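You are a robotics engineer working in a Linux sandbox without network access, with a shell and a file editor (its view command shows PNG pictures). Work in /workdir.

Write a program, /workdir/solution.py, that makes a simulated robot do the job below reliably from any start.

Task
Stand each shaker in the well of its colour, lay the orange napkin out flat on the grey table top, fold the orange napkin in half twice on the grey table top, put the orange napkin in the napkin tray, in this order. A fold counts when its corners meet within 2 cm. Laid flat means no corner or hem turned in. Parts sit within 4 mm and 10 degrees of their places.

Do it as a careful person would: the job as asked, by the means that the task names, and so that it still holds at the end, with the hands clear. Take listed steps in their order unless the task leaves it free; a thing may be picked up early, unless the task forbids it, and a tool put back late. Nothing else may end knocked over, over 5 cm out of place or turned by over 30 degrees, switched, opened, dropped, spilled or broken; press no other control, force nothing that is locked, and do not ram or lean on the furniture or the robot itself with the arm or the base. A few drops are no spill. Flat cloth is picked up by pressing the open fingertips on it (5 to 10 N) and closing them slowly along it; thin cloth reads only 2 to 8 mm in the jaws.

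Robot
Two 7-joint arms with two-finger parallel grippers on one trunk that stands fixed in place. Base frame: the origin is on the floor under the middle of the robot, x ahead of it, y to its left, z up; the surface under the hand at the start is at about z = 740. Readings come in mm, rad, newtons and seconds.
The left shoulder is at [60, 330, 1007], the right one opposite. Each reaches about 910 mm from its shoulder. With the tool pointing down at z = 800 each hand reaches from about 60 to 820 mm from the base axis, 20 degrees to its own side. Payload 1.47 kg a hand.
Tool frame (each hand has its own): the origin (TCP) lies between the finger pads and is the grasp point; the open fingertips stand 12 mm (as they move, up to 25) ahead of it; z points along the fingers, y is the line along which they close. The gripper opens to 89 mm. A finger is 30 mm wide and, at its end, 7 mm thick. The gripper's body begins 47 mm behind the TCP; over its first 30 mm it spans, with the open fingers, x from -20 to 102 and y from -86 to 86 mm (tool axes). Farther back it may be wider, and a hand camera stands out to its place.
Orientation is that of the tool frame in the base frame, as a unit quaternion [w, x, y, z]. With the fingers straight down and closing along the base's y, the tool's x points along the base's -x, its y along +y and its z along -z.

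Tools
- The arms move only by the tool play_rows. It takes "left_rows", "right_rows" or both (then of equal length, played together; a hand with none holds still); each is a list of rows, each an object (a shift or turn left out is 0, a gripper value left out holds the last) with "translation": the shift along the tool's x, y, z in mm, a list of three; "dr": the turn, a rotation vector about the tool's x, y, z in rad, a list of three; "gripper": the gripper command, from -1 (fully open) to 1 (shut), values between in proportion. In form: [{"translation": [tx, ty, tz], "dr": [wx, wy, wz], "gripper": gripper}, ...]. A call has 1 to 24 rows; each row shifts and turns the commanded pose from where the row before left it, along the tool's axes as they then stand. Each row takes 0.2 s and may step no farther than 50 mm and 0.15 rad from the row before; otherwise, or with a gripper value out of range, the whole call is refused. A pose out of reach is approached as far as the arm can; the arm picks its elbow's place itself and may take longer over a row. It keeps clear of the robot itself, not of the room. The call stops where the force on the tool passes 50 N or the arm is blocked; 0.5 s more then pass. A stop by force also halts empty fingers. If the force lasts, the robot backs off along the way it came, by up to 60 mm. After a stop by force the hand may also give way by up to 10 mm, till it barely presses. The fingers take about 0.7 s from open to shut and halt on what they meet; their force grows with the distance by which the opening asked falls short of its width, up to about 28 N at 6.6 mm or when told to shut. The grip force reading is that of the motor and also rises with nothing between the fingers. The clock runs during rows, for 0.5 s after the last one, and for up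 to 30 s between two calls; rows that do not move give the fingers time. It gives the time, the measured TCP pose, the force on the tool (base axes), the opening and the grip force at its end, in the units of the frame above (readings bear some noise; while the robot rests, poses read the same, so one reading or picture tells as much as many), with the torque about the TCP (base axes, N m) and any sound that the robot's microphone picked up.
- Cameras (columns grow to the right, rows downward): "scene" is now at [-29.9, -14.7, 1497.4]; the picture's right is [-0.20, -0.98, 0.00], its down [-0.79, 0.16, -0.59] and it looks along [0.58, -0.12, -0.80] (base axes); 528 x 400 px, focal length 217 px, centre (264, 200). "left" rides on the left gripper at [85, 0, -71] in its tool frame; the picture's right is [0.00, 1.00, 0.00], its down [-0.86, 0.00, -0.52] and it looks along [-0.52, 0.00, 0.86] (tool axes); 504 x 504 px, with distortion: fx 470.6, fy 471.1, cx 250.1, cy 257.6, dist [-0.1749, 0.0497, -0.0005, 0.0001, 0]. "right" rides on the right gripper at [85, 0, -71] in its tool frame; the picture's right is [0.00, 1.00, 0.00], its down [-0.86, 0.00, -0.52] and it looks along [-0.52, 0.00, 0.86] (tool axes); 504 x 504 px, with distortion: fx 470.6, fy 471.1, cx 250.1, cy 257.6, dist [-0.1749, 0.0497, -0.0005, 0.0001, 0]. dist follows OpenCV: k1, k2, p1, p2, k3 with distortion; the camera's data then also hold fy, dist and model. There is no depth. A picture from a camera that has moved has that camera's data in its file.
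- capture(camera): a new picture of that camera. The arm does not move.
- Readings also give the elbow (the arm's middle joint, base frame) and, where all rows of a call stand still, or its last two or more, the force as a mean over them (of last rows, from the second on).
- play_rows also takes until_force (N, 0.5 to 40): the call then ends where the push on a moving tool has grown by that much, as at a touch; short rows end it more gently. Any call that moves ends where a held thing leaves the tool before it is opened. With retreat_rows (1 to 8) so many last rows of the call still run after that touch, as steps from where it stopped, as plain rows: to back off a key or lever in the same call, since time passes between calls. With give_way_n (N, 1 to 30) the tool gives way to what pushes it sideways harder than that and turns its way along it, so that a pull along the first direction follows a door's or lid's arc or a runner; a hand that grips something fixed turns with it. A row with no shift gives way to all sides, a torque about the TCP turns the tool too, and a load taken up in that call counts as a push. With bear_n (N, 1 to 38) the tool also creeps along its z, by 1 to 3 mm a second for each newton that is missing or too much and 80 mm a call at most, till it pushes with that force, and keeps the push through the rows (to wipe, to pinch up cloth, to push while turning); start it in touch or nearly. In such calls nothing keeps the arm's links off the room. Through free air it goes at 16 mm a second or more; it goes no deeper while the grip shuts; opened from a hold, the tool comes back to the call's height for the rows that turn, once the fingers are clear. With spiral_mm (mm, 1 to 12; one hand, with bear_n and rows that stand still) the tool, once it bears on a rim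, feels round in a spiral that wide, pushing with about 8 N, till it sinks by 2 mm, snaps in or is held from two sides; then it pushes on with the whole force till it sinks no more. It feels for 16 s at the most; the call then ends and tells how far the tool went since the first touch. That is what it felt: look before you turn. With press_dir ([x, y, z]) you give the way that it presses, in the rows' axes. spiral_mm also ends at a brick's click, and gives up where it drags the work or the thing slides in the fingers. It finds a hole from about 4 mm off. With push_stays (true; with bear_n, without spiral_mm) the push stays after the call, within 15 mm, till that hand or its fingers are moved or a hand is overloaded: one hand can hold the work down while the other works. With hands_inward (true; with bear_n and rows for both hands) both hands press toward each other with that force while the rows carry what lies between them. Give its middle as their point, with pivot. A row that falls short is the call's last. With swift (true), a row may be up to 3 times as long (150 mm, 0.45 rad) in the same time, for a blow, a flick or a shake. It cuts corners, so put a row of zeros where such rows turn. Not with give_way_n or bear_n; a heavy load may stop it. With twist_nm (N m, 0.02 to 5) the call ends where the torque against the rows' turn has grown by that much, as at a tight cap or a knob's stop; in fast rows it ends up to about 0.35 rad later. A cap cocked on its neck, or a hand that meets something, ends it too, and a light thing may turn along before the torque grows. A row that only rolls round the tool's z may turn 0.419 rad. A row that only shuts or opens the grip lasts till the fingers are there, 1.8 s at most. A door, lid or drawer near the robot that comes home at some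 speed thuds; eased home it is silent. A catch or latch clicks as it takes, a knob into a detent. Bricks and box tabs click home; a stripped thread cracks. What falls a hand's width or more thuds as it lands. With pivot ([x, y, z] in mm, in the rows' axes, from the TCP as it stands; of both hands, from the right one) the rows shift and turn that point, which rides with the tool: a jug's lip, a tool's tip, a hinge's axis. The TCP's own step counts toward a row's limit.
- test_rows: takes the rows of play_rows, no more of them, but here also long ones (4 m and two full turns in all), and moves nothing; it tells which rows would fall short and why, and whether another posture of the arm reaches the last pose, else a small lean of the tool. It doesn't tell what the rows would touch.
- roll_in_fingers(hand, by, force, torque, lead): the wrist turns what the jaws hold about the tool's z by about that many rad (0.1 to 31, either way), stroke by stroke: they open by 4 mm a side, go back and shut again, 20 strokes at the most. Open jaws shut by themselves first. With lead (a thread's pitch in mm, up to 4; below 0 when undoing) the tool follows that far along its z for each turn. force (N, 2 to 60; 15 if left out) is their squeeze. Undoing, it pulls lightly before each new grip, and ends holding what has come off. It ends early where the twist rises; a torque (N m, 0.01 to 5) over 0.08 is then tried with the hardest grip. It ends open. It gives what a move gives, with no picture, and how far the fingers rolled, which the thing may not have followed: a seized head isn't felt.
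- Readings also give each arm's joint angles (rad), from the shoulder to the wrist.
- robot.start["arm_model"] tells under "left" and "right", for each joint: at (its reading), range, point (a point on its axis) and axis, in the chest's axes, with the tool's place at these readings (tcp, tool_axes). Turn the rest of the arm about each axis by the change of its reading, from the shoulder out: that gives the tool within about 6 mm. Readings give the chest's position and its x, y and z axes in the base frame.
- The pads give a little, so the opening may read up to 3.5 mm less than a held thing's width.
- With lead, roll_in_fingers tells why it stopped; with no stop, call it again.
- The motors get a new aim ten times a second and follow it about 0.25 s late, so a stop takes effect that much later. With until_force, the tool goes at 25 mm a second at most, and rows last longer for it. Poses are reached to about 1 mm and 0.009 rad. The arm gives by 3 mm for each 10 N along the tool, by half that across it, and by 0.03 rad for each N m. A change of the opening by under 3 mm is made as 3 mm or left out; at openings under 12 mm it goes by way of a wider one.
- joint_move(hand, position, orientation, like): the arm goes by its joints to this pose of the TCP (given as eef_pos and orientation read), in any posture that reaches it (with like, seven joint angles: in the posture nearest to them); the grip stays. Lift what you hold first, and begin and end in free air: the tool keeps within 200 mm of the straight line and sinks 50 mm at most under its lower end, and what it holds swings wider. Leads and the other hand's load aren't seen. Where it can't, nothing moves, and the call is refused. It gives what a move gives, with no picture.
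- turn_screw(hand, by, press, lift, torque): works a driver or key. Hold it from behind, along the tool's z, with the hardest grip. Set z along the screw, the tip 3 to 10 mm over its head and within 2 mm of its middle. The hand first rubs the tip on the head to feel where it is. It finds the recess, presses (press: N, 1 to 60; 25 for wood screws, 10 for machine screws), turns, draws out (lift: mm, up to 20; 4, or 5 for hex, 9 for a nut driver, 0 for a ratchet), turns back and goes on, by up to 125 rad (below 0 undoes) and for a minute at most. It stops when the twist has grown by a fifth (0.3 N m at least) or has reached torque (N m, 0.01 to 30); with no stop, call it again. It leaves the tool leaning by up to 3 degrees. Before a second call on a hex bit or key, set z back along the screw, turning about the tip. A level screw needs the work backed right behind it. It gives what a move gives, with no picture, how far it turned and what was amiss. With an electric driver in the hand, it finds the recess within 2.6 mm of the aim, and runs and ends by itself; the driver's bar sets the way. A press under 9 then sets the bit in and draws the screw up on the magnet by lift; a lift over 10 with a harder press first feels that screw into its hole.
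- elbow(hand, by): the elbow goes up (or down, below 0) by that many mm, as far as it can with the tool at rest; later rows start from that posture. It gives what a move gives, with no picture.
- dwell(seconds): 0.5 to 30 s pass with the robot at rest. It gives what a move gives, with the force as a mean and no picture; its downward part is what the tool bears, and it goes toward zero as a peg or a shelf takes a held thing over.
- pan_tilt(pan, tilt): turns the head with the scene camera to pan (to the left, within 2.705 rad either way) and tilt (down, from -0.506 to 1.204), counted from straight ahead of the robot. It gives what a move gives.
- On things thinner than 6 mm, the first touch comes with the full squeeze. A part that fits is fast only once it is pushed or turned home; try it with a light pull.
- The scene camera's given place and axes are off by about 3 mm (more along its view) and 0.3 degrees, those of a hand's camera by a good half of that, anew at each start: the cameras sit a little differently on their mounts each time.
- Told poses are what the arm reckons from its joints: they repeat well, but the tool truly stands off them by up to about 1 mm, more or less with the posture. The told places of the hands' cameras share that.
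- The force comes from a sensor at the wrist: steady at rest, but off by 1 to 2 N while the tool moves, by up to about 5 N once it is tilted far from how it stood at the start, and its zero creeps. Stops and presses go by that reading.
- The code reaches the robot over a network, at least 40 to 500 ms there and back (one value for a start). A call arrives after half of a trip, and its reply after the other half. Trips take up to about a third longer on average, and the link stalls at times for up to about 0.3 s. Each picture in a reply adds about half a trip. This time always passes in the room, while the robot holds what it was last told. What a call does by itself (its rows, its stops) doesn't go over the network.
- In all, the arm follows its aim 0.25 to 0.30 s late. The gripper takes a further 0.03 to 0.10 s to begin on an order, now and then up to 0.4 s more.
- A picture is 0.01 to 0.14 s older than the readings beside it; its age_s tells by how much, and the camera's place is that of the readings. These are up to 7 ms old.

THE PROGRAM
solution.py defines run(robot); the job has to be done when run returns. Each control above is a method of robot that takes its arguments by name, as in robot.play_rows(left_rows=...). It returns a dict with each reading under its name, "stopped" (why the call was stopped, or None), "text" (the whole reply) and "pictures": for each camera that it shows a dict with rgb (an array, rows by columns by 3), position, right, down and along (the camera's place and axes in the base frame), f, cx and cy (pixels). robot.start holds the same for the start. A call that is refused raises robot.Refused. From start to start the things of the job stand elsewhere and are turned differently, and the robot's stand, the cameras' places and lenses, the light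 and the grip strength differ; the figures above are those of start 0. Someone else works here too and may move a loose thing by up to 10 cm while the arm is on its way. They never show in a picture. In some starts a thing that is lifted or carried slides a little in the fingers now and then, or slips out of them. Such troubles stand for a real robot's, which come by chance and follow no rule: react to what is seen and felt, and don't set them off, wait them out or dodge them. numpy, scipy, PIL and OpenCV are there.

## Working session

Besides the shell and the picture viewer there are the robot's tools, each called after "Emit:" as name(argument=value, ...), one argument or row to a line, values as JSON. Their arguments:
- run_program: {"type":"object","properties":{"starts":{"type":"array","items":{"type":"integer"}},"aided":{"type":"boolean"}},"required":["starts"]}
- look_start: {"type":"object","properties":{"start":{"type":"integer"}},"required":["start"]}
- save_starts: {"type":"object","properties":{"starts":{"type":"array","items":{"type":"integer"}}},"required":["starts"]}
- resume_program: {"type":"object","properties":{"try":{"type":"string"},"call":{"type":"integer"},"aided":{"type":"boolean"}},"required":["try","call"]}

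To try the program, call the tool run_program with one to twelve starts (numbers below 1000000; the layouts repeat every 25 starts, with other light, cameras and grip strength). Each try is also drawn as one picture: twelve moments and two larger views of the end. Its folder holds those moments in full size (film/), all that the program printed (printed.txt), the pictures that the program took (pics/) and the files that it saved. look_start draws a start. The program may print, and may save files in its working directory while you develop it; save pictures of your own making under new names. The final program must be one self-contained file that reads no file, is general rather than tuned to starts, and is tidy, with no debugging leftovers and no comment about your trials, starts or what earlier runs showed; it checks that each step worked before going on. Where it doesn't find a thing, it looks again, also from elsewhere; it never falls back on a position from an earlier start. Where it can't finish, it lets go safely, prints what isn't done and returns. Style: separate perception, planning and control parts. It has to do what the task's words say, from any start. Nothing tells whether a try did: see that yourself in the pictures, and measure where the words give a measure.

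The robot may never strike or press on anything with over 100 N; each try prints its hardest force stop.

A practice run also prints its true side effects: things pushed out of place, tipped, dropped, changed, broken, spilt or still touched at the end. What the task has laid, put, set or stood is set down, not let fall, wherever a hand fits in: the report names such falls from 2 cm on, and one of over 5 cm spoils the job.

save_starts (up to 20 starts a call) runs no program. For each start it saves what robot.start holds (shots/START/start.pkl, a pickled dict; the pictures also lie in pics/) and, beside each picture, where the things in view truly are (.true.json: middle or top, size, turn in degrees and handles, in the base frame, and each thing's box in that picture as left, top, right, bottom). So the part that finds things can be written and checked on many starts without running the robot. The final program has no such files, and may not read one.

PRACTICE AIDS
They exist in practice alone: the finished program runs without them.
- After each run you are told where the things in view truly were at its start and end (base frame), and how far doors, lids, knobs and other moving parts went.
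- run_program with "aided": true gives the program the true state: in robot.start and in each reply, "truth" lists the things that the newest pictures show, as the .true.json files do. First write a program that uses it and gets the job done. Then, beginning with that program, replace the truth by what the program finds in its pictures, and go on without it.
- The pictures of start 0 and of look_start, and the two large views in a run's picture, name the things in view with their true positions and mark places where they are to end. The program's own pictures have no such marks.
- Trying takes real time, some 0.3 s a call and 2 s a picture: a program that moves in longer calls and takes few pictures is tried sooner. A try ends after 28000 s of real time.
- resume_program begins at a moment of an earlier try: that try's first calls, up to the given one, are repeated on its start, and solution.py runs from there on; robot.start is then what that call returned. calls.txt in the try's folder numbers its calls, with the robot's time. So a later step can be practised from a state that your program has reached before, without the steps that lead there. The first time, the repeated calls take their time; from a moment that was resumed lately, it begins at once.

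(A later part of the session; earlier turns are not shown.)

View /workdir/m0.png

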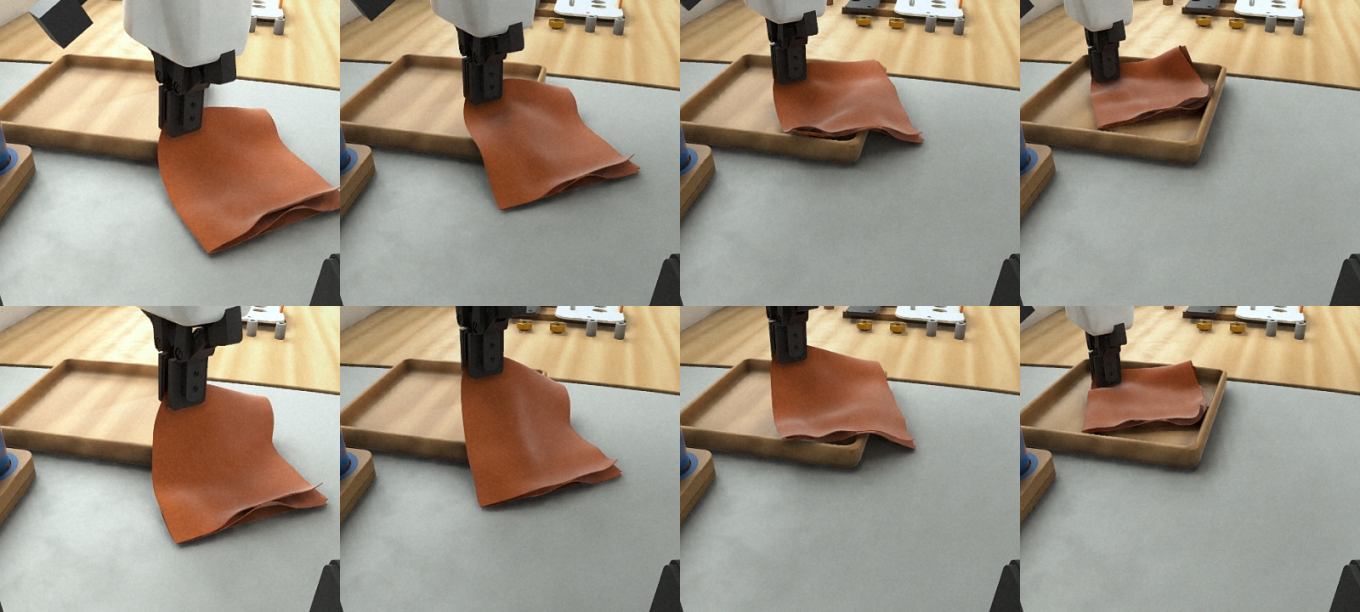

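```bash
cd /workdir && wc -l src/*.py && cat src/a_head.py src/e_clothplan.py
```

```text
   224 src/a_head.py
   356 src/b_percep.py
   213 src/c_napkin.py
   297 src/d_plan.py
   418 src/e_clothplan.py
   206 src/f_control.py
   239 src/g_shakers.py
   395 src/h_cloth.py
    21 src/i_run.py
   112 src/lib0.py
  2481 total
"""Stand the shakers in their wells, spread the napkin, fold it twice and lay it in the tray.

Lengths are in mm, angles in rad, forces in N; places are in the base frame unless named otherwise.
The file has five parts: geometry, perception, planning, control and the job's steps.
"""
import copy
import math
from dataclasses import dataclass, field, replace
from functools import lru_cache
from itertools import permutations, product, zip_longest

import cv2
import numpy as np
from scipy import ndimage
from scipy.interpolate import CubicHermiteSpline
from scipy.optimize import linear_sum_assignment
from scipy.spatial import KDTree
from scipy.spatial.transform import Rotation

HANDS = ("left", "right")
TABLE_Z, TABLE_DEPTH = 740.0, 718.0

COLOURS = ("red", "yellow", "green", "black", "blue")   # the wells' order along the stand
SHAKER_RADIUS, SHAKER_HEIGHT = 18.0, 64.0
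CAP_HOLE_CIRCLE = 8.0                                   # radius on which six of a cap's seven holes lie
FILLING_SIZE, FILLING_OFFSET = (50.0, 34.0), 5.0        # the filling's middle lies this far toward the foot
STAND_SIZE = (288.0, 60.0)
STAND_TOP = TABLE_Z + 22.0
WELL_PITCH, WELL_RADIUS, RING_RADIUS = 56.0, 19.0, 25.3
WELL_FLOOR = TABLE_Z + 8.0
TRAY_SIZE, TRAY_WALL = (196.0, 196.0), 8.0
TRAY_RIM, TRAY_FLOOR = TABLE_Z + 24.0, TABLE_Z + 5.0
NAPKIN_SIDE = 273.0

FULL_GAP = 89.0
CAMERA_IN_TOOL = np.array([85.0, 0.0, -71.0])
CAMERA_PITCH = 0.546                                    # at this tilt of the tool its camera looks straight down
UP = np.array([0.0, 0.0, 1.0])


class Trouble(Exception):
    """A step did not work out as planned."""


# ======================================================================================================
# Geometry
# ======================================================================================================

def norm(v):
    return float(np.linalg.norm(v))


def unit(v):
    v = np.asarray(v, float)
    return v / (np.linalg.norm(v) + 1e-12)


def heading(angle):
    return np.array([math.cos(angle), math.sin(angle)])


def azimuth(v):
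    return math.atan2(v[1], v[0])


def left_of(v):
    return np.array([-v[1], v[0]])


def wrap(angle, period=2 * math.pi):
    return (angle + period / 2) % period - period / 2


def at_height(xy, z):
    """Points of the plan, given a height."""
    xy = np.asarray(xy, float)[..., :2]
    return np.concatenate([xy, np.full(xy.shape[:-1] + (1,), float(z))], axis=-1)


def turn_matrix(vector):
    return Rotation.from_rotvec(vector).as_matrix()


def turn_vector(matrix):
    return Rotation.from_matrix(matrix).as_rotvec()


def tool_frame(yaw, tilt=0.0):
    """Tool axes with the fingers down and the camera's side toward yaw; tilt swings the tips toward yaw."""
    out = at_height(heading(yaw), 0.0)
    z = out * math.sin(tilt) - UP * math.cos(tilt)
    x = out * math.cos(tilt) + UP * math.sin(tilt)
    return np.column_stack([x, np.cross(z, x), z])


def leaned(frame, toward, angle):
    """The frame with the tool's back end leaned toward a direction of the plan."""
    return turn_matrix(angle * at_height(left_of(unit(toward)), 0.0)) @ frame


def closing_yaw(direction, near):
    """Of the two yaws at which the fingers close along this direction, the one nearest to a given yaw."""
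    return near + wrap(azimuth(direction) + math.pi / 2 - near, math.pi)


def fingertip_pose(xy, height, frame):
    """The tool pose that has the shut fingers' tips at this height over the table."""
    return at_height(xy, TABLE_Z + height) - tip_length(0.0) * frame[:, 2], frame


def camera_pose(place, yaw=0.0, tilt=CAMERA_PITCH):
    """The tool pose that brings the hand's camera to this place."""
    frame = tool_frame(yaw, tilt)
    return np.asarray(place, float) - frame @ CAMERA_IN_TOOL, frame


def tip_length(gap):
    """How far the fingertips stand ahead of the TCP; the fingers swing on links."""
    return math.sqrt(61.6 ** 2 - (gap / 2 - 6.0) ** 2) - 36.1


def gripper_boxes(gap):
    """The gripper as boxes (low corner, high corner) in the tool frame; the fingers' boxes come first."""
    tip, inner = tip_length(gap), gap / 2
    elbow_y, elbow_z = np.interp(gap, [0, 44, 89], [54, 73, 87]), np.interp(gap, [0, 44, 89], [-35, -46, -64])
    half = [((-16, inner, tip - 9), (16, inner + 7.5, tip)),
            ((-16, inner, tip - 40), (16, inner + 14.5, tip - 8)),
            ((-16, inner + 1, -50), (16, inner + 17, tip - 40)),
            ((-16, max(inner - 10, 0), -50), (16, inner + 1, tip - 50))]
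    for share in (0.33, 0.66, 1.0):
        y = inner + 17 + share * (elbow_y - inner - 17)
        z = tip - 44 + (share - 0.33) * (elbow_z - tip + 44)
        half.append(((-9, y - 16, z - 22), (9, y, z)))
    boxes = []
    for low, high in half:
        boxes += [(low, high), ((low[0], -high[1], low[2]), (high[0], -low[1], high[2]))]
    boxes += [((-26, -53, -100), (26, 53, -47)), ((-38, -50, -250), (38, 50, -100)),
              ((-58, -16, -121), (-30, 16, -79)), ((72, -14, -101), (109, 14, -64))]
    return [(np.array(low, float), np.array(high, float)) for low, high in boxes]


@dataclass
class Slab:
    """An upright box on the table, such as the stand or the tray."""
    centre: np.ndarray
    yaw: float
    size: tuple
    top: float

    def point(self, along, across=0.0):
        axis = heading(self.yaw)
        return self.centre + along * axis + across * left_of(axis)

    def outline(self):
        """Points all round its edge."""
        shares = np.linspace(-0.5, 0.5, 17)
        return np.array([self.point(*np.multiply(pair, self.size)) for share in shares for end in (-0.5, 0.5)
                         for pair in ((share, end), (end, share))])

    def moved(self, shift, turn):
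        return replace(self, centre=self.centre + shift, yaw=self.yaw + turn)

    def distance(self, xy):
        """Signed distance in the plan from the outline."""
        axis = heading(self.yaw)
        offset = np.asarray(xy)[..., :2] - self.centre
        over = np.abs(np.stack([offset @ axis, offset @ left_of(axis)], -1)) - np.array(self.size) / 2
        return np.linalg.norm(np.maximum(over, 0), axis=-1) + np.minimum(over.max(-1), 0)


@dataclass
class Quad:
    """A four-sided outline in the plan; its corners run anticlockwise, side k from corner k to corner k + 1."""
    corners: np.ndarray

    @property
    def centre(self):
        return self.corners.mean(0)

    @property
    def sides(self):
        return np.roll(self.corners, -1, 0) - self.corners

    @property
    def lengths(self):
        return np.linalg.norm(self.sides, axis=1)

    def facing(self, direction):
        """The same outline, numbered so that side 0 is the one that faces this direction."""
        first = np.argmax([-left_of(unit(side)) @ direction for side in self.sides])
        return Quad(np.roll(self.corners, -first, 0))

    def diagonal(self, k):
        """The direction in which corner k points."""
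        return unit(self.corners[k] - self.corners[k - 2])


def well_of(stand, colour):
    return stand.point((COLOURS.index(colour) - 2) * WELL_PITCH)


class Grid:
    """A raster over the plan; rows run along x and columns along y."""

    def __init__(self, low, high, step):
        self.low, self.step = np.array(low, float), float(step)
        axes = [np.arange(a, b + step / 2, step) for a, b in zip(low, high)]
        self.xy = np.stack(np.meshgrid(*axes, indexing="ij"), -1)
        self.shape = self.xy.shape[:2]

    @classmethod
    def around(cls, centre, half, step):
        return cls(np.asarray(centre)[:2] - half, np.asarray(centre)[:2] + half, step)

    def place(self, cells):
        return self.low + np.asarray(cells, float) * self.step

    def read(self, layer, xy, order=1):
        """The layer's values at points of the plan; zero outside the raster."""
        cells = (np.asarray(xy, float)[..., :2] - self.low) / self.step
        values = ndimage.map_coordinates(layer.astype(np.float32), cells.reshape(-1, 2).T, order=order)
        return values.reshape(cells.shape[:-1])


# ---- napkin ------------------------------------------------------------------------------------------

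TIP_PINCHES = {"all layers": (-6.0, 40.0), "deeper": (-6.0, 48.0), "top layer": (10.0, 56.0)}   # both fingers' way in from the tip
SURE_PAIR = 4.5                     # up to this doubt, two corners are taken at once
FLAT_GAPS = (6.0, 7.5, 9.5)         # by how much a corner may stay short, after so many strokes
FLAT_HEIGHT = 10.0                  # and how high it may stand
BEND_WAY = ((28, 28), (55, 50), (90, 52), (120, 30), (128, 4))   # of a tip that is bent back: depth and height
FOLD_INSET = 17.0                   # a pinch on the first fold's line lies this far from the hem
FOLD_GAP = 40.0
FOLD_HANG = 122.0                   # the length by which the halves hang under the fingertips
SWEEP_LEAD = 6.0                    # the outer finger of a sweep starts this far beyond the cloth
HEM_DEPTH = 46.0                    # and the inner one stands this far inside
CORNER_DEPTHS = (27.0, 31.0, 35.0, 40.0)    # in turn; the deeper a pinch on the closed corner, the more it draws the top layer
LAYER = 0.85                        # the cloth's thickness under a fingertip
FLIP_RISE = ((-0.88, 0.42, 0.0), (-0.5, 0.8, 0.0), (0.05, 0.95, 0.0), (0.6, 0.62, -0.25))
FLIP_FALL = ((0.92, 0.35, 0.25), (1.11, 0.0, 0.5))   # place and height in radii about the fold's line, and the lean
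TRAY_WAY = ((0, 12), (10, 16), (50, 32), (110, 45), (235, 42), (270, 16))   # distance before the end, fingertips' height
TRAILER_LENGTH = 185.0              # drawn by its corner, the folded napkin follows like a trailer of this length


def is_spread(napkin):
    """Whether the napkin lies open, but for flaws at its corners."""
    return napkin.quad.lengths.min() > 0.9 * NAPKIN_SIDE and napkin.spread > 0.9 and napkin.corner_gaps().max() < 32.0


def wavy_corners(napkin, slack):
    """For each corner of the open napkin, whether a hem near it is dented or gathered by more than the slack."""
    gathered = napkin.quad.lengths < NAPKIN_SIDE - 1.5 * slack
    return (napkin.dents() > slack) | gathered | np.roll(gathered, 1)


def is_folded(napkin, folds, slack):
    """Whether the napkin lies as the smooth rectangle that so many folds give, to within about this slack."""
    wanted = NAPKIN_SIDE * np.array([0.5, 0.5, 1 / folds, 1 / folds])
    return (np.abs(np.sort(napkin.quad.lengths) - wanted).max() < slack and napkin.corner_gaps().max() < 1.3 * slack
            and napkin.dents().max() < 1.1 * slack and napkin.rumpling() < (600.0, 3500.0)[folds - 1])


def overhang(world, napkin):
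    """How far the napkin reaches beyond the tray's outside."""
    return world.tray.distance(napkin.outline).max()


def laying_way(length, drag):
    """The fingertips' way, as (distance before the end, height), that lays hanging cloth down with its hem trailing.

    The hem meets the table at a shallow angle and is dragged on, so that it cannot tuck under.
    """
    run = np.array([0.0, 0.33, 0.6, 0.79, 0.93, 1.0]) * length + np.array([0.0, 0.65, 0.85, 0.93, 1.0, 1.0]) * drag
    heights = np.array([1.0, 0.87, 0.65, 0.43, 0.2, 0.0]) * length
    return [(run[-1] + 38.0, length + 15.0), *zip(run[-1] - run, heights)]


@dataclass
class Stroke:
    """Pressed on the cloth, the fingers' middle slides from start to end while their opening changes."""
    start: np.ndarray
    end: np.ndarray
    yaw: float
    gaps: tuple
    lean: tuple = (0.0, 0.0)    # of the tool's back end, as a vector of the plan

    @property
    def frame(self):
        return leaned(tool_frame(self.yaw), self.lean, norm(self.lean))

    def reverse(self):
        return replace(self, start=self.end, end=self.start, gaps=self.gaps[::-1])


def edge_pinch(edge, outward, yaw, depths, layers, drawing=False):
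    """A pinch between two depths inside an edge; the outer finger comes to the inner, or both move if it is drawing.

    An outer finger that starts beyond the edge runs on the table and pushes all layers before it.
    """
    gap, middle = depths[1] - depths[0], edge - np.mean(depths) * outward
    lean = (layers * LAYER / gap if depths[0] < 0 else 0.0) * outward
    return Stroke(middle, middle if drawing else edge - depths[1] * outward, yaw, (gap, 0.0), lean)


def smoothing_stroke(corner, outward, yaw, gap):
    """The inner finger holds the cloth down behind a tip that is turned in, while the outer one strokes it out."""
    depth = float(np.clip(2.0 * gap + 22.0, 46.0, 84.0))
    inner, gaps = corner - depth * outward, (12.0, depth + 2.0)
    return Stroke(inner + gaps[0] / 2 * outward, inner + gaps[1] / 2 * outward, yaw, gaps, -0.02 * outward)


def unrolling_stroke(corner, outward, yaw, gap):
    """The shut fingers draw the cloth inward, over a tip that is tucked under it."""
    return Stroke(corner - (gap + 9.0) * outward, corner - (3.0 * gap + 25.0) * outward, yaw, (0.0, 0.0))


def reaching_pose(hand, xy, height, frame):
    """A fingertip pose, leaned toward the shoulder as far as the arm's reach asks for."""
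    for lean in np.arange(0.0, 0.7, 0.04):
        pose = fingertip_pose(xy, height, leaned(frame, SHOULDERS[hand][:2] - xy, lean))
        if reach_margin(hand, *pose) > 18.0:
            break
    return pose


def pinch_cost(world, hand, point, yaw):
    position, frame = fingertip_pose(point, world.floor(point), tool_frame(yaw))
    room = max(SURVEY_GRID.read(world.bare, point), -world.tray.distance(point))
    if abs(wrap(yaw - outward_yaw(hand, point))) > 2.6 or room < 6.0:
        return math.inf
    return pose_cost(world, hand, position, frame, 46.0, (), 100.0) + max(0.0, 24.0 - room) / 2.0


def best_pinch(world, point, direction):
    """The hand and the yaw for a pinch here that closes along this direction: (cost, hand, yaw)."""
    yaws = {hand: closing_yaw(direction, outward_yaw(hand, point)) for hand in HANDS}
    return min((pinch_cost(world, hand, point, yaw) - SIDES[hand] * point[1] / 200.0, hand, yaw)
               for hand, yaw in yaws.items())


def square_of(area):
    return Quad(np.array([area.point(*NAPKIN_SIDE / 2 * np.array(signs)) for signs in ((-1, 1), (-1, -1), (1, -1), (1, 1))]))


def corner_pinch(world, quad, k):
    """The cost, the hand and the yaw for work on a corner of the flat napkin."""
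    return best_pinch(world, quad.corners[k] - 21.0 * quad.diagonal(k), quad.diagonal(k))


def plan_work_area(world):
    """The bare place within easy reach of both hands on which the napkin is spread."""
    centres = Grid((330, -300), (600, 300), 8.0).xy.reshape(-1, 2)
    patch = Grid.around((0, 0), NAPKIN_SIDE / 2, NAPKIN_SIDE / 14).xy.reshape(-1, 2)
    options = []
< truncated lines 367-375 >
...the table to spread the napkin")
    options = sorted(options, key=lambda option: option[0])[:40]
    return min(options, key=lambda option: option[0] + sum(min(corner_pinch(world, square_of(option[1]), k)[0], 12.0) for k in range(4)))[1]


def tray_diagonal(tray, direction):
    """Of the four directions along the tray's diagonals, the one nearest to a given one."""
    return heading(azimuth(direction) + wrap(tray.yaw + math.pi / 4 - azimuth(direction), math.pi / 2))


def plan_stand_retreat(world):
    """A shift of the stand that takes it out of the napkin's way over the work area and into the tray; None if none is due."""
    area, tray = world.work_area, world.tray
    ahead = tray_diagonal(tray, tray.centre - area.centre)
    lane = Slab(tray.centre - 130.0 * ahead, azimuth(ahead), (260.0, NAPKIN_SIDE / math.sqrt(2)), TABLE_Z)
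    needed = np.vstack([area.moved(50.0 * heading(area.yaw), 0.0).outline(), lane.outline()])

    def gain(shift):
        return min(world.stand.moved(shift, 0.0).distance(needed).min(), 50.0) - norm(shift) / 8.0

    if gain(np.zeros(2)) > -5.0:
        return None
    shifts = sorted(Grid((-40, -140), (140, 140), 10.0).xy.reshape(-1, 2), key=gain, reverse=True)
    return next((shift for shift in shifts if gain(shift) > gain(np.zeros(2)) + 5.0
                 and stand_has_room(world, shift, 0.0) and plan_stand_grip(world, shift, 0.0)), None)


@dataclass
class TouchUp:
    """Work on one corner of the open napkin, which is turned in by this gap."""
    kind: str               # "stroke" it outward, "bend" it back or "unroll" it from under the cloth
    corner: int
    gap: float


def plan_touch_ups(world, napkin, gaps, heights):
    """What is due at the corners that are turned in, curled up or wavy; None if one of them does not yield."""
    due = []
    for k, (gap, height, wavy) in enumerate(zip(gaps, heights, wavy_corners(napkin, 6.5))):
        done = [job.kind for job in world.touch_ups if job.corner == k]
        if height > FLAT_HEIGHT + 2.0 * done.count("bend") and gap < 16.0 and done.count("bend") < 2:
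            due.append(TouchUp("bend", k, gap))
        elif gap > FLAT_GAPS[min(done.count("stroke"), 2)]:
            if "unroll" in done or done.count("stroke") > 3:
                return None
            if done[-2:] == ["stroke", "stroke"]:
                return [TouchUp("unroll", k, gap)]
            due.append(TouchUp("stroke", k, gap))
        elif wavy and not done:
            due.append(TouchUp("stroke", k, 30.0))
    return due


def plan_slide(world, napkin, goal):
    """A hand and its stroke that draw the napkin toward a place by its leading edge, or None."""
    shift = goal - napkin.centre
    shift, offsets = shift * min(1.0, 110.0 / norm(shift)), napkin.outline - napkin.centre
    lead = offsets @ unit(shift) - 0.4 * np.abs(offsets @ left_of(unit(shift)))
    start = napkin.outline[lead.argmax()] - 18.0 * unit(offsets[lead.argmax()])
    cost, hand, yaw = best_pinch(world, start, shift)
    if cost + pinch_cost(world, hand, start + shift, yaw) == math.inf:
        return None
    return hand, Stroke(start, start + shift, yaw, (0.0, 0.0))


def corner_point(corner):
    return corner.tip - np.mean(TIP_PINCHES["all layers"]) * corner.outward


@dataclass
class Spread:
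    """How the hands hang the napkin from two corners; the first hand in corners grips first."""
    corners: dict
    yaws: dict              # of each hand as it pinches
    laid_yaws: dict         # and as it lays the cloth down
    lead: float             # +1: the held hem ends as the far one; -1: as the near one
    doubt: float            # that these are two neighbouring corners of the cloth


def laid_outward(area, hand, lead):
    """The direction in which a hand's corner points once the napkin lies in the work area."""
    return unit(area.point(lead, SIDES[hand]) - area.centre)


def aside_pose(point, frame, other):
    """The pose in which a hand that has pinched here leaves room for a pinch at the other point."""
    away, span = unit(point - other), norm(point - other)
    lean = np.interp(span, (150.0, 260.0), (0.55, 0.0))
    return fingertip_pose(point + np.clip(118.0 - span, 0.0, 40.0) * away, 10.0, leaned(frame, away, lean))


def hands_apart(points, yaws):
    """The room between the first hand, shut and moved aside, and the second, open and upright."""
    first, second = points
    poses = ((aside_pose(points[first], tool_frame(yaws[first]), points[second]), 0.0),
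             (fingertip_pose(points[second], 0.0, tool_frame(yaws[second])), 44.0))
    clouds = [position + gripper_points(gap) @ frame.T for (position, frame), gap in poses]
    return float(KDTree(clouds[0]).query(clouds[1])[0].min())


def spread_options(world, corners, lead, doubt):
    """The ways in which these hands can take these corners, each with its cost."""
    area = world.work_area
    points = {hand: corner_point(corner) for hand, corner in corners.items()}
    points = dict(sorted(points.items(), key=lambda item: -norm(item[1] - SHOULDERS[item[0]][:2])))
    turn = wrap(area.yaw + math.pi / 2 - azimuth(points["left"] - points["right"]))
    if abs(turn) > 1.95:
        return
    twists = {hand: wrap(azimuth(laid_outward(area, hand, lead)) - azimuth(corners[hand].outward) - turn) for hand in HANDS}
    for flips in product((0.0, math.pi), repeat=2):
        laid = {hand: closing_yaw(laid_outward(area, hand, lead), flip) for hand, flip in zip(HANDS, flips)}
        yaws = {hand: laid[hand] - turn - twists[hand] for hand in HANDS}
        cost = 1.0 * turn ** 2 + 0.6 * lead + 0.5 * sum(twist ** 2 for twist in twists.values())
        for hand in HANDS:
            swings = (wrap(laid[hand] - outward_yaw(hand, area.centre)), wrap(yaws[hand] - outward_yaw(hand, points[hand])))
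            cost += 0.15 * pinch_cost(world, hand, points[hand], yaws[hand]) + 0.15 * wrap(laid[hand]) ** 2
            if abs(swings[0]) > 2.6 or abs(swings[0] - turn - twists[hand] - swings[1]) > math.pi:
                cost = math.inf
        if cost < math.inf:
            room = hands_apart(points, yaws)
            if room > 12.0:
                yield cost + 20.0 / room + doubt, Spread({hand: corners[hand] for hand in points}, yaws, laid, lead, doubt)


def pair_doubt(world, napkin, first, second):
    """How unlikely it is that the napkin opens when hung from a corner and one that follows it on the outline.

    The two ends of a long bundle will do as a last resort: hung from them, it bares its other corners.
    """
    hem, span = napkin.hem_between(first, second), norm(second.tip - first.tip)
    share = len(hem) / NAPKIN_SIDE
    if span < 110.0 or first.doubt + second.doubt > 1.4:
        return math.inf
    doubt = sum(4.0 * corner.doubt + max(0.0, 45.0 - corner.bared) / 12.0 + 4.0 * max(0.0, world.leads_to_creases(corner.outward))
                + 1.5 * any(norm(corner.tip - point) < 60.0 for point in world.tried) for corner in (first, second))
    if span > NAPKIN_SIDE + 12.0 or share > 1.2:
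        return doubt + 5.0 if span > 250.0 and napkin.spread < 0.6 else math.inf
    passed = [corner for corner in napkin.corners if 0 < len(napkin.hem_between(first, corner)) < len(hem)]
    doubt += 20.0 * max(0.0, share - 1.04) + sum(3.0 * corner.sharpness ** 4 for corner in passed)
    if napkin.spread > 0.65:
        doubt += np.abs((hem - first.tip) @ left_of(unit(second.tip - first.tip))).max() / 10.0 + max(0.0, 0.92 - share) * 15.0
    return doubt


def plan_spread(world, napkin):
    """The best way to hang the napkin from two corners, or None."""
    best_cost, best = 18.0, None
    for first, second in permutations(napkin.corners, 2):
        doubt = pair_doubt(world, napkin, first, second) + world.chance.uniform(0.0, min(world.hangs, 3) / 2)
        for lead, taken in ((-1.0, {"left": first, "right": second}), (1.0, {"left": second, "right": first})):
            for cost, spread in spread_options(world, taken, lead, doubt) if doubt < best_cost else ():
                if cost < best_cost:
                    best_cost, best = cost, spread
    return best


@dataclass
class Fold:
    """The hands pinch the line of a fold, lift it and lay it down ahead of the two trailing halves."""
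    pinches: dict
    lead: np.ndarray        # the side of the line on which the lower half lies, before it is lifted
    end: np.ndarray         # where the line's middle is laid down
    turn: float             # by which it turns on the way
    lean: float             # of the tools along their way, at its end


def plan_first_fold(world, quad):
    """Both hands take the ends of the line across the flat napkin, and lay it down away from the robot; or None."""
    area = world.work_area
    quad = quad.facing(-heading(area.yaw))
    a, b, c, d = quad.corners
    ends = {"left": (a + d) / 2, "right": (b + c) / 2}
    across = unit(ends["left"] - ends["right"])
    points = {hand: end - SIDES[hand] * FOLD_INSET * across for hand, end in ends.items()}
    pinches = {hand: Stroke(point, point, azimuth(SIDES[hand] * across), (FOLD_GAP, 0.0)) for hand, point in points.items()}
    if any(pinch_cost(world, hand, pinch.start, pinch.yaw) == math.inf for hand, pinch in pinches.items()):
        return None
    lead = -left_of(across)
    return Fold(pinches, lead, area.point(55.0), wrap(area.yaw - azimuth(lead)), 0.6)


@dataclass
class Flip:
    """One hand takes one end of the folded strip and turns it over onto the other."""
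    hand: str
    pinch: Stroke
    strip: Quad             # its side 0 is the end that is taken

    @property
    def ahead(self):
        return unit(self.strip.sides[1] - self.strip.sides[3])

    @property
    def radius(self):
        return (self.strip.centre - self.pinch.end) @ self.ahead + 4.0

    def pose(self, place, height, lean):
        return reaching_pose(self.hand, self.strip.centre + place * self.radius * self.ahead, max(height * self.radius, 14.0),
                             leaned(tool_frame(self.pinch.yaw), self.ahead, lean))

    def correction(self, shift):
        """How to move the landing for a seen shift of the other end; sideways, the slanted view is off by a few mm."""
        sideways = shift @ left_of(self.ahead)
        return at_height(shift - np.clip(sideways, -6.0, 6.0) * left_of(self.ahead), 0.0)

    def leaving(self):
        """Poses and openings by which the lower finger stays while the upper lets the hem spring open, and strokes it down."""
        landing, frame = self.pose(*FLIP_FALL[-1])
        upward = frame[:, 1] * np.sign(frame[2, 1])
        way = [(3.0 * k, k, 11.0 * k) for k in range(1, 6)] + [(66.0, 10.0, 55.0), (76.0, 46.0, 55.0)]
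        return [(landing + at_height(on * self.ahead, rise) + gap / 2 * upward + (tip_length(0.0) - tip_length(gap)) * frame[:, 2], frame, gap)
                for on, rise, gap in way]


def plan_second_fold(world, quad):
    """The flip that leaves the new crease toward the tray, else the other; or None."""
    along = unit(quad.sides[np.argmax(quad.lengths)])
    for outward in sorted((along, -along), key=lambda way: way @ (quad.centre - world.tray.centre)):
        strip = quad.facing(outward)
        outward, edge = unit(strip.sides[3] - strip.sides[1]), strip.corners[:2].mean(0)
        for hand in sorted(HANDS, key=lambda hand: -SIDES[hand] * strip.centre[1]):
            pinch = edge_pinch(edge, outward, closing_yaw(outward, outward_yaw(hand, strip.centre)), (-SWEEP_LEAD, HEM_DEPTH), 2)
            if all(pinch_cost(world, hand, point, pinch.yaw) < math.inf for point in (pinch.start, 2 * strip.centre - pinch.start)):
                return Flip(hand, pinch, strip)
    return None


def plan_hem_press(world, quad):
    """The hand and its outward stroke at the open end of the hem that the second fold has brought on top; or None."""
    quad = quad.facing(-world.creases[1])
    corner, other = sorted(quad.corners[:2], key=lambda corner: corner @ world.creases[0])
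    outward = -left_of(unit(quad.sides[0]))
    inner, gaps = corner + 30.0 * unit(other - corner) - 44.0 * outward, (12.0, 37.0)
    cost, hand, yaw = best_pinch(world, inner + 20.0 * outward, outward)
    stroke = Stroke(inner + gaps[0] / 2 * outward, inner + gaps[1] / 2 * outward, yaw, gaps, -0.02 * outward)
    return (hand, stroke) if cost < math.inf else None


def towing_way(start, outward, end, ahead):
    """Places and headings for a pinch that draws the napkin to the end, in a curve that brings it in line well before."""
    lined_up = end - 245.0 * ahead
    way = [(start, outward)]
    if (lined_up - start) @ ahead > 60.0:
        tails = np.array([start - TRAILER_LENGTH * outward, lined_up - TRAILER_LENGTH * ahead])
        curve = CubicHermiteSpline((0.0, 1.0), tails, norm(tails[1] - tails[0]) * np.array([outward, ahead]))
        way += [(curve(share) + TRAILER_LENGTH * unit(curve(share, 1)), unit(curve(share, 1))) for share in np.linspace(0, 1, 13)[1:]]
    last = way[-1][0]
    return way + [(place, ahead) for place in np.linspace(last, end, int(norm(end - last) / 15.0) + 2)[1:]]


def plan_tray_move(world, napkin):
    """The hand, its pinch on the closed corner, and its poses from there over the rim into the tray; or None.

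    All layers hang together at that corner alone, so it leads, along the tray's diagonal.
    """
    tray, quad = world.tray, napkin.quad
    outward = max(map(quad.diagonal, range(4)), key=world.leads_to_creases)
    ahead = tray_diagonal(tray, outward)
    tip = quad.centre + ((napkin.outline - quad.centre) @ outward).max() * outward
    depth = CORNER_DEPTHS[min(world.misses, len(CORNER_DEPTHS) - 1)]
    for hand in sorted(HANDS, key=lambda hand: -SIDES[hand] * (quad.centre + tray.centre)[1]):
        pinch = edge_pinch(tip, outward, closing_yaw(outward, outward_yaw(hand, tray.centre)), (-SWEEP_LEAD, depth), 4)
        if pinch_cost(world, hand, pinch.start, pinch.yaw) < math.inf:
            end = tray.centre + (norm(pinch.end - quad.centre) + 6.0) * ahead
            return hand, pinch, [reaching_pose(hand, place, np.interp(norm(end - place), *zip(*TRAY_WAY)),
                                               tool_frame(pinch.yaw + wrap(azimuth(way) - azimuth(outward))))
                                 for place, way in towing_way(pinch.end, outward, end, ahead)]
    return None


def plan_draw(world, napkin):
    """A hand, a tip of the napkin by which it can draw it out, and the yaw of its pinch; or None."""
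    options = []
    for tip in napkin.corners + [napkin.blunt_corner(index) for index in range(0, len(napkin.outline), 30)]:
        cost, hand, yaw = best_pinch(world, corner_point(tip), tip.outward)
        cost = 0.2 * cost + 2.0 * tip.doubt - min(tip.bared, 45.0) / 45.0 + 2.0 * world.leads_to_creases(tip.outward)
        options.append((cost + world.chance.uniform(0.0, 1.0), hand, tip, yaw))
    cost, *draw = min(options, key=lambda option: option[0])
    return draw if cost < math.inf else None
```

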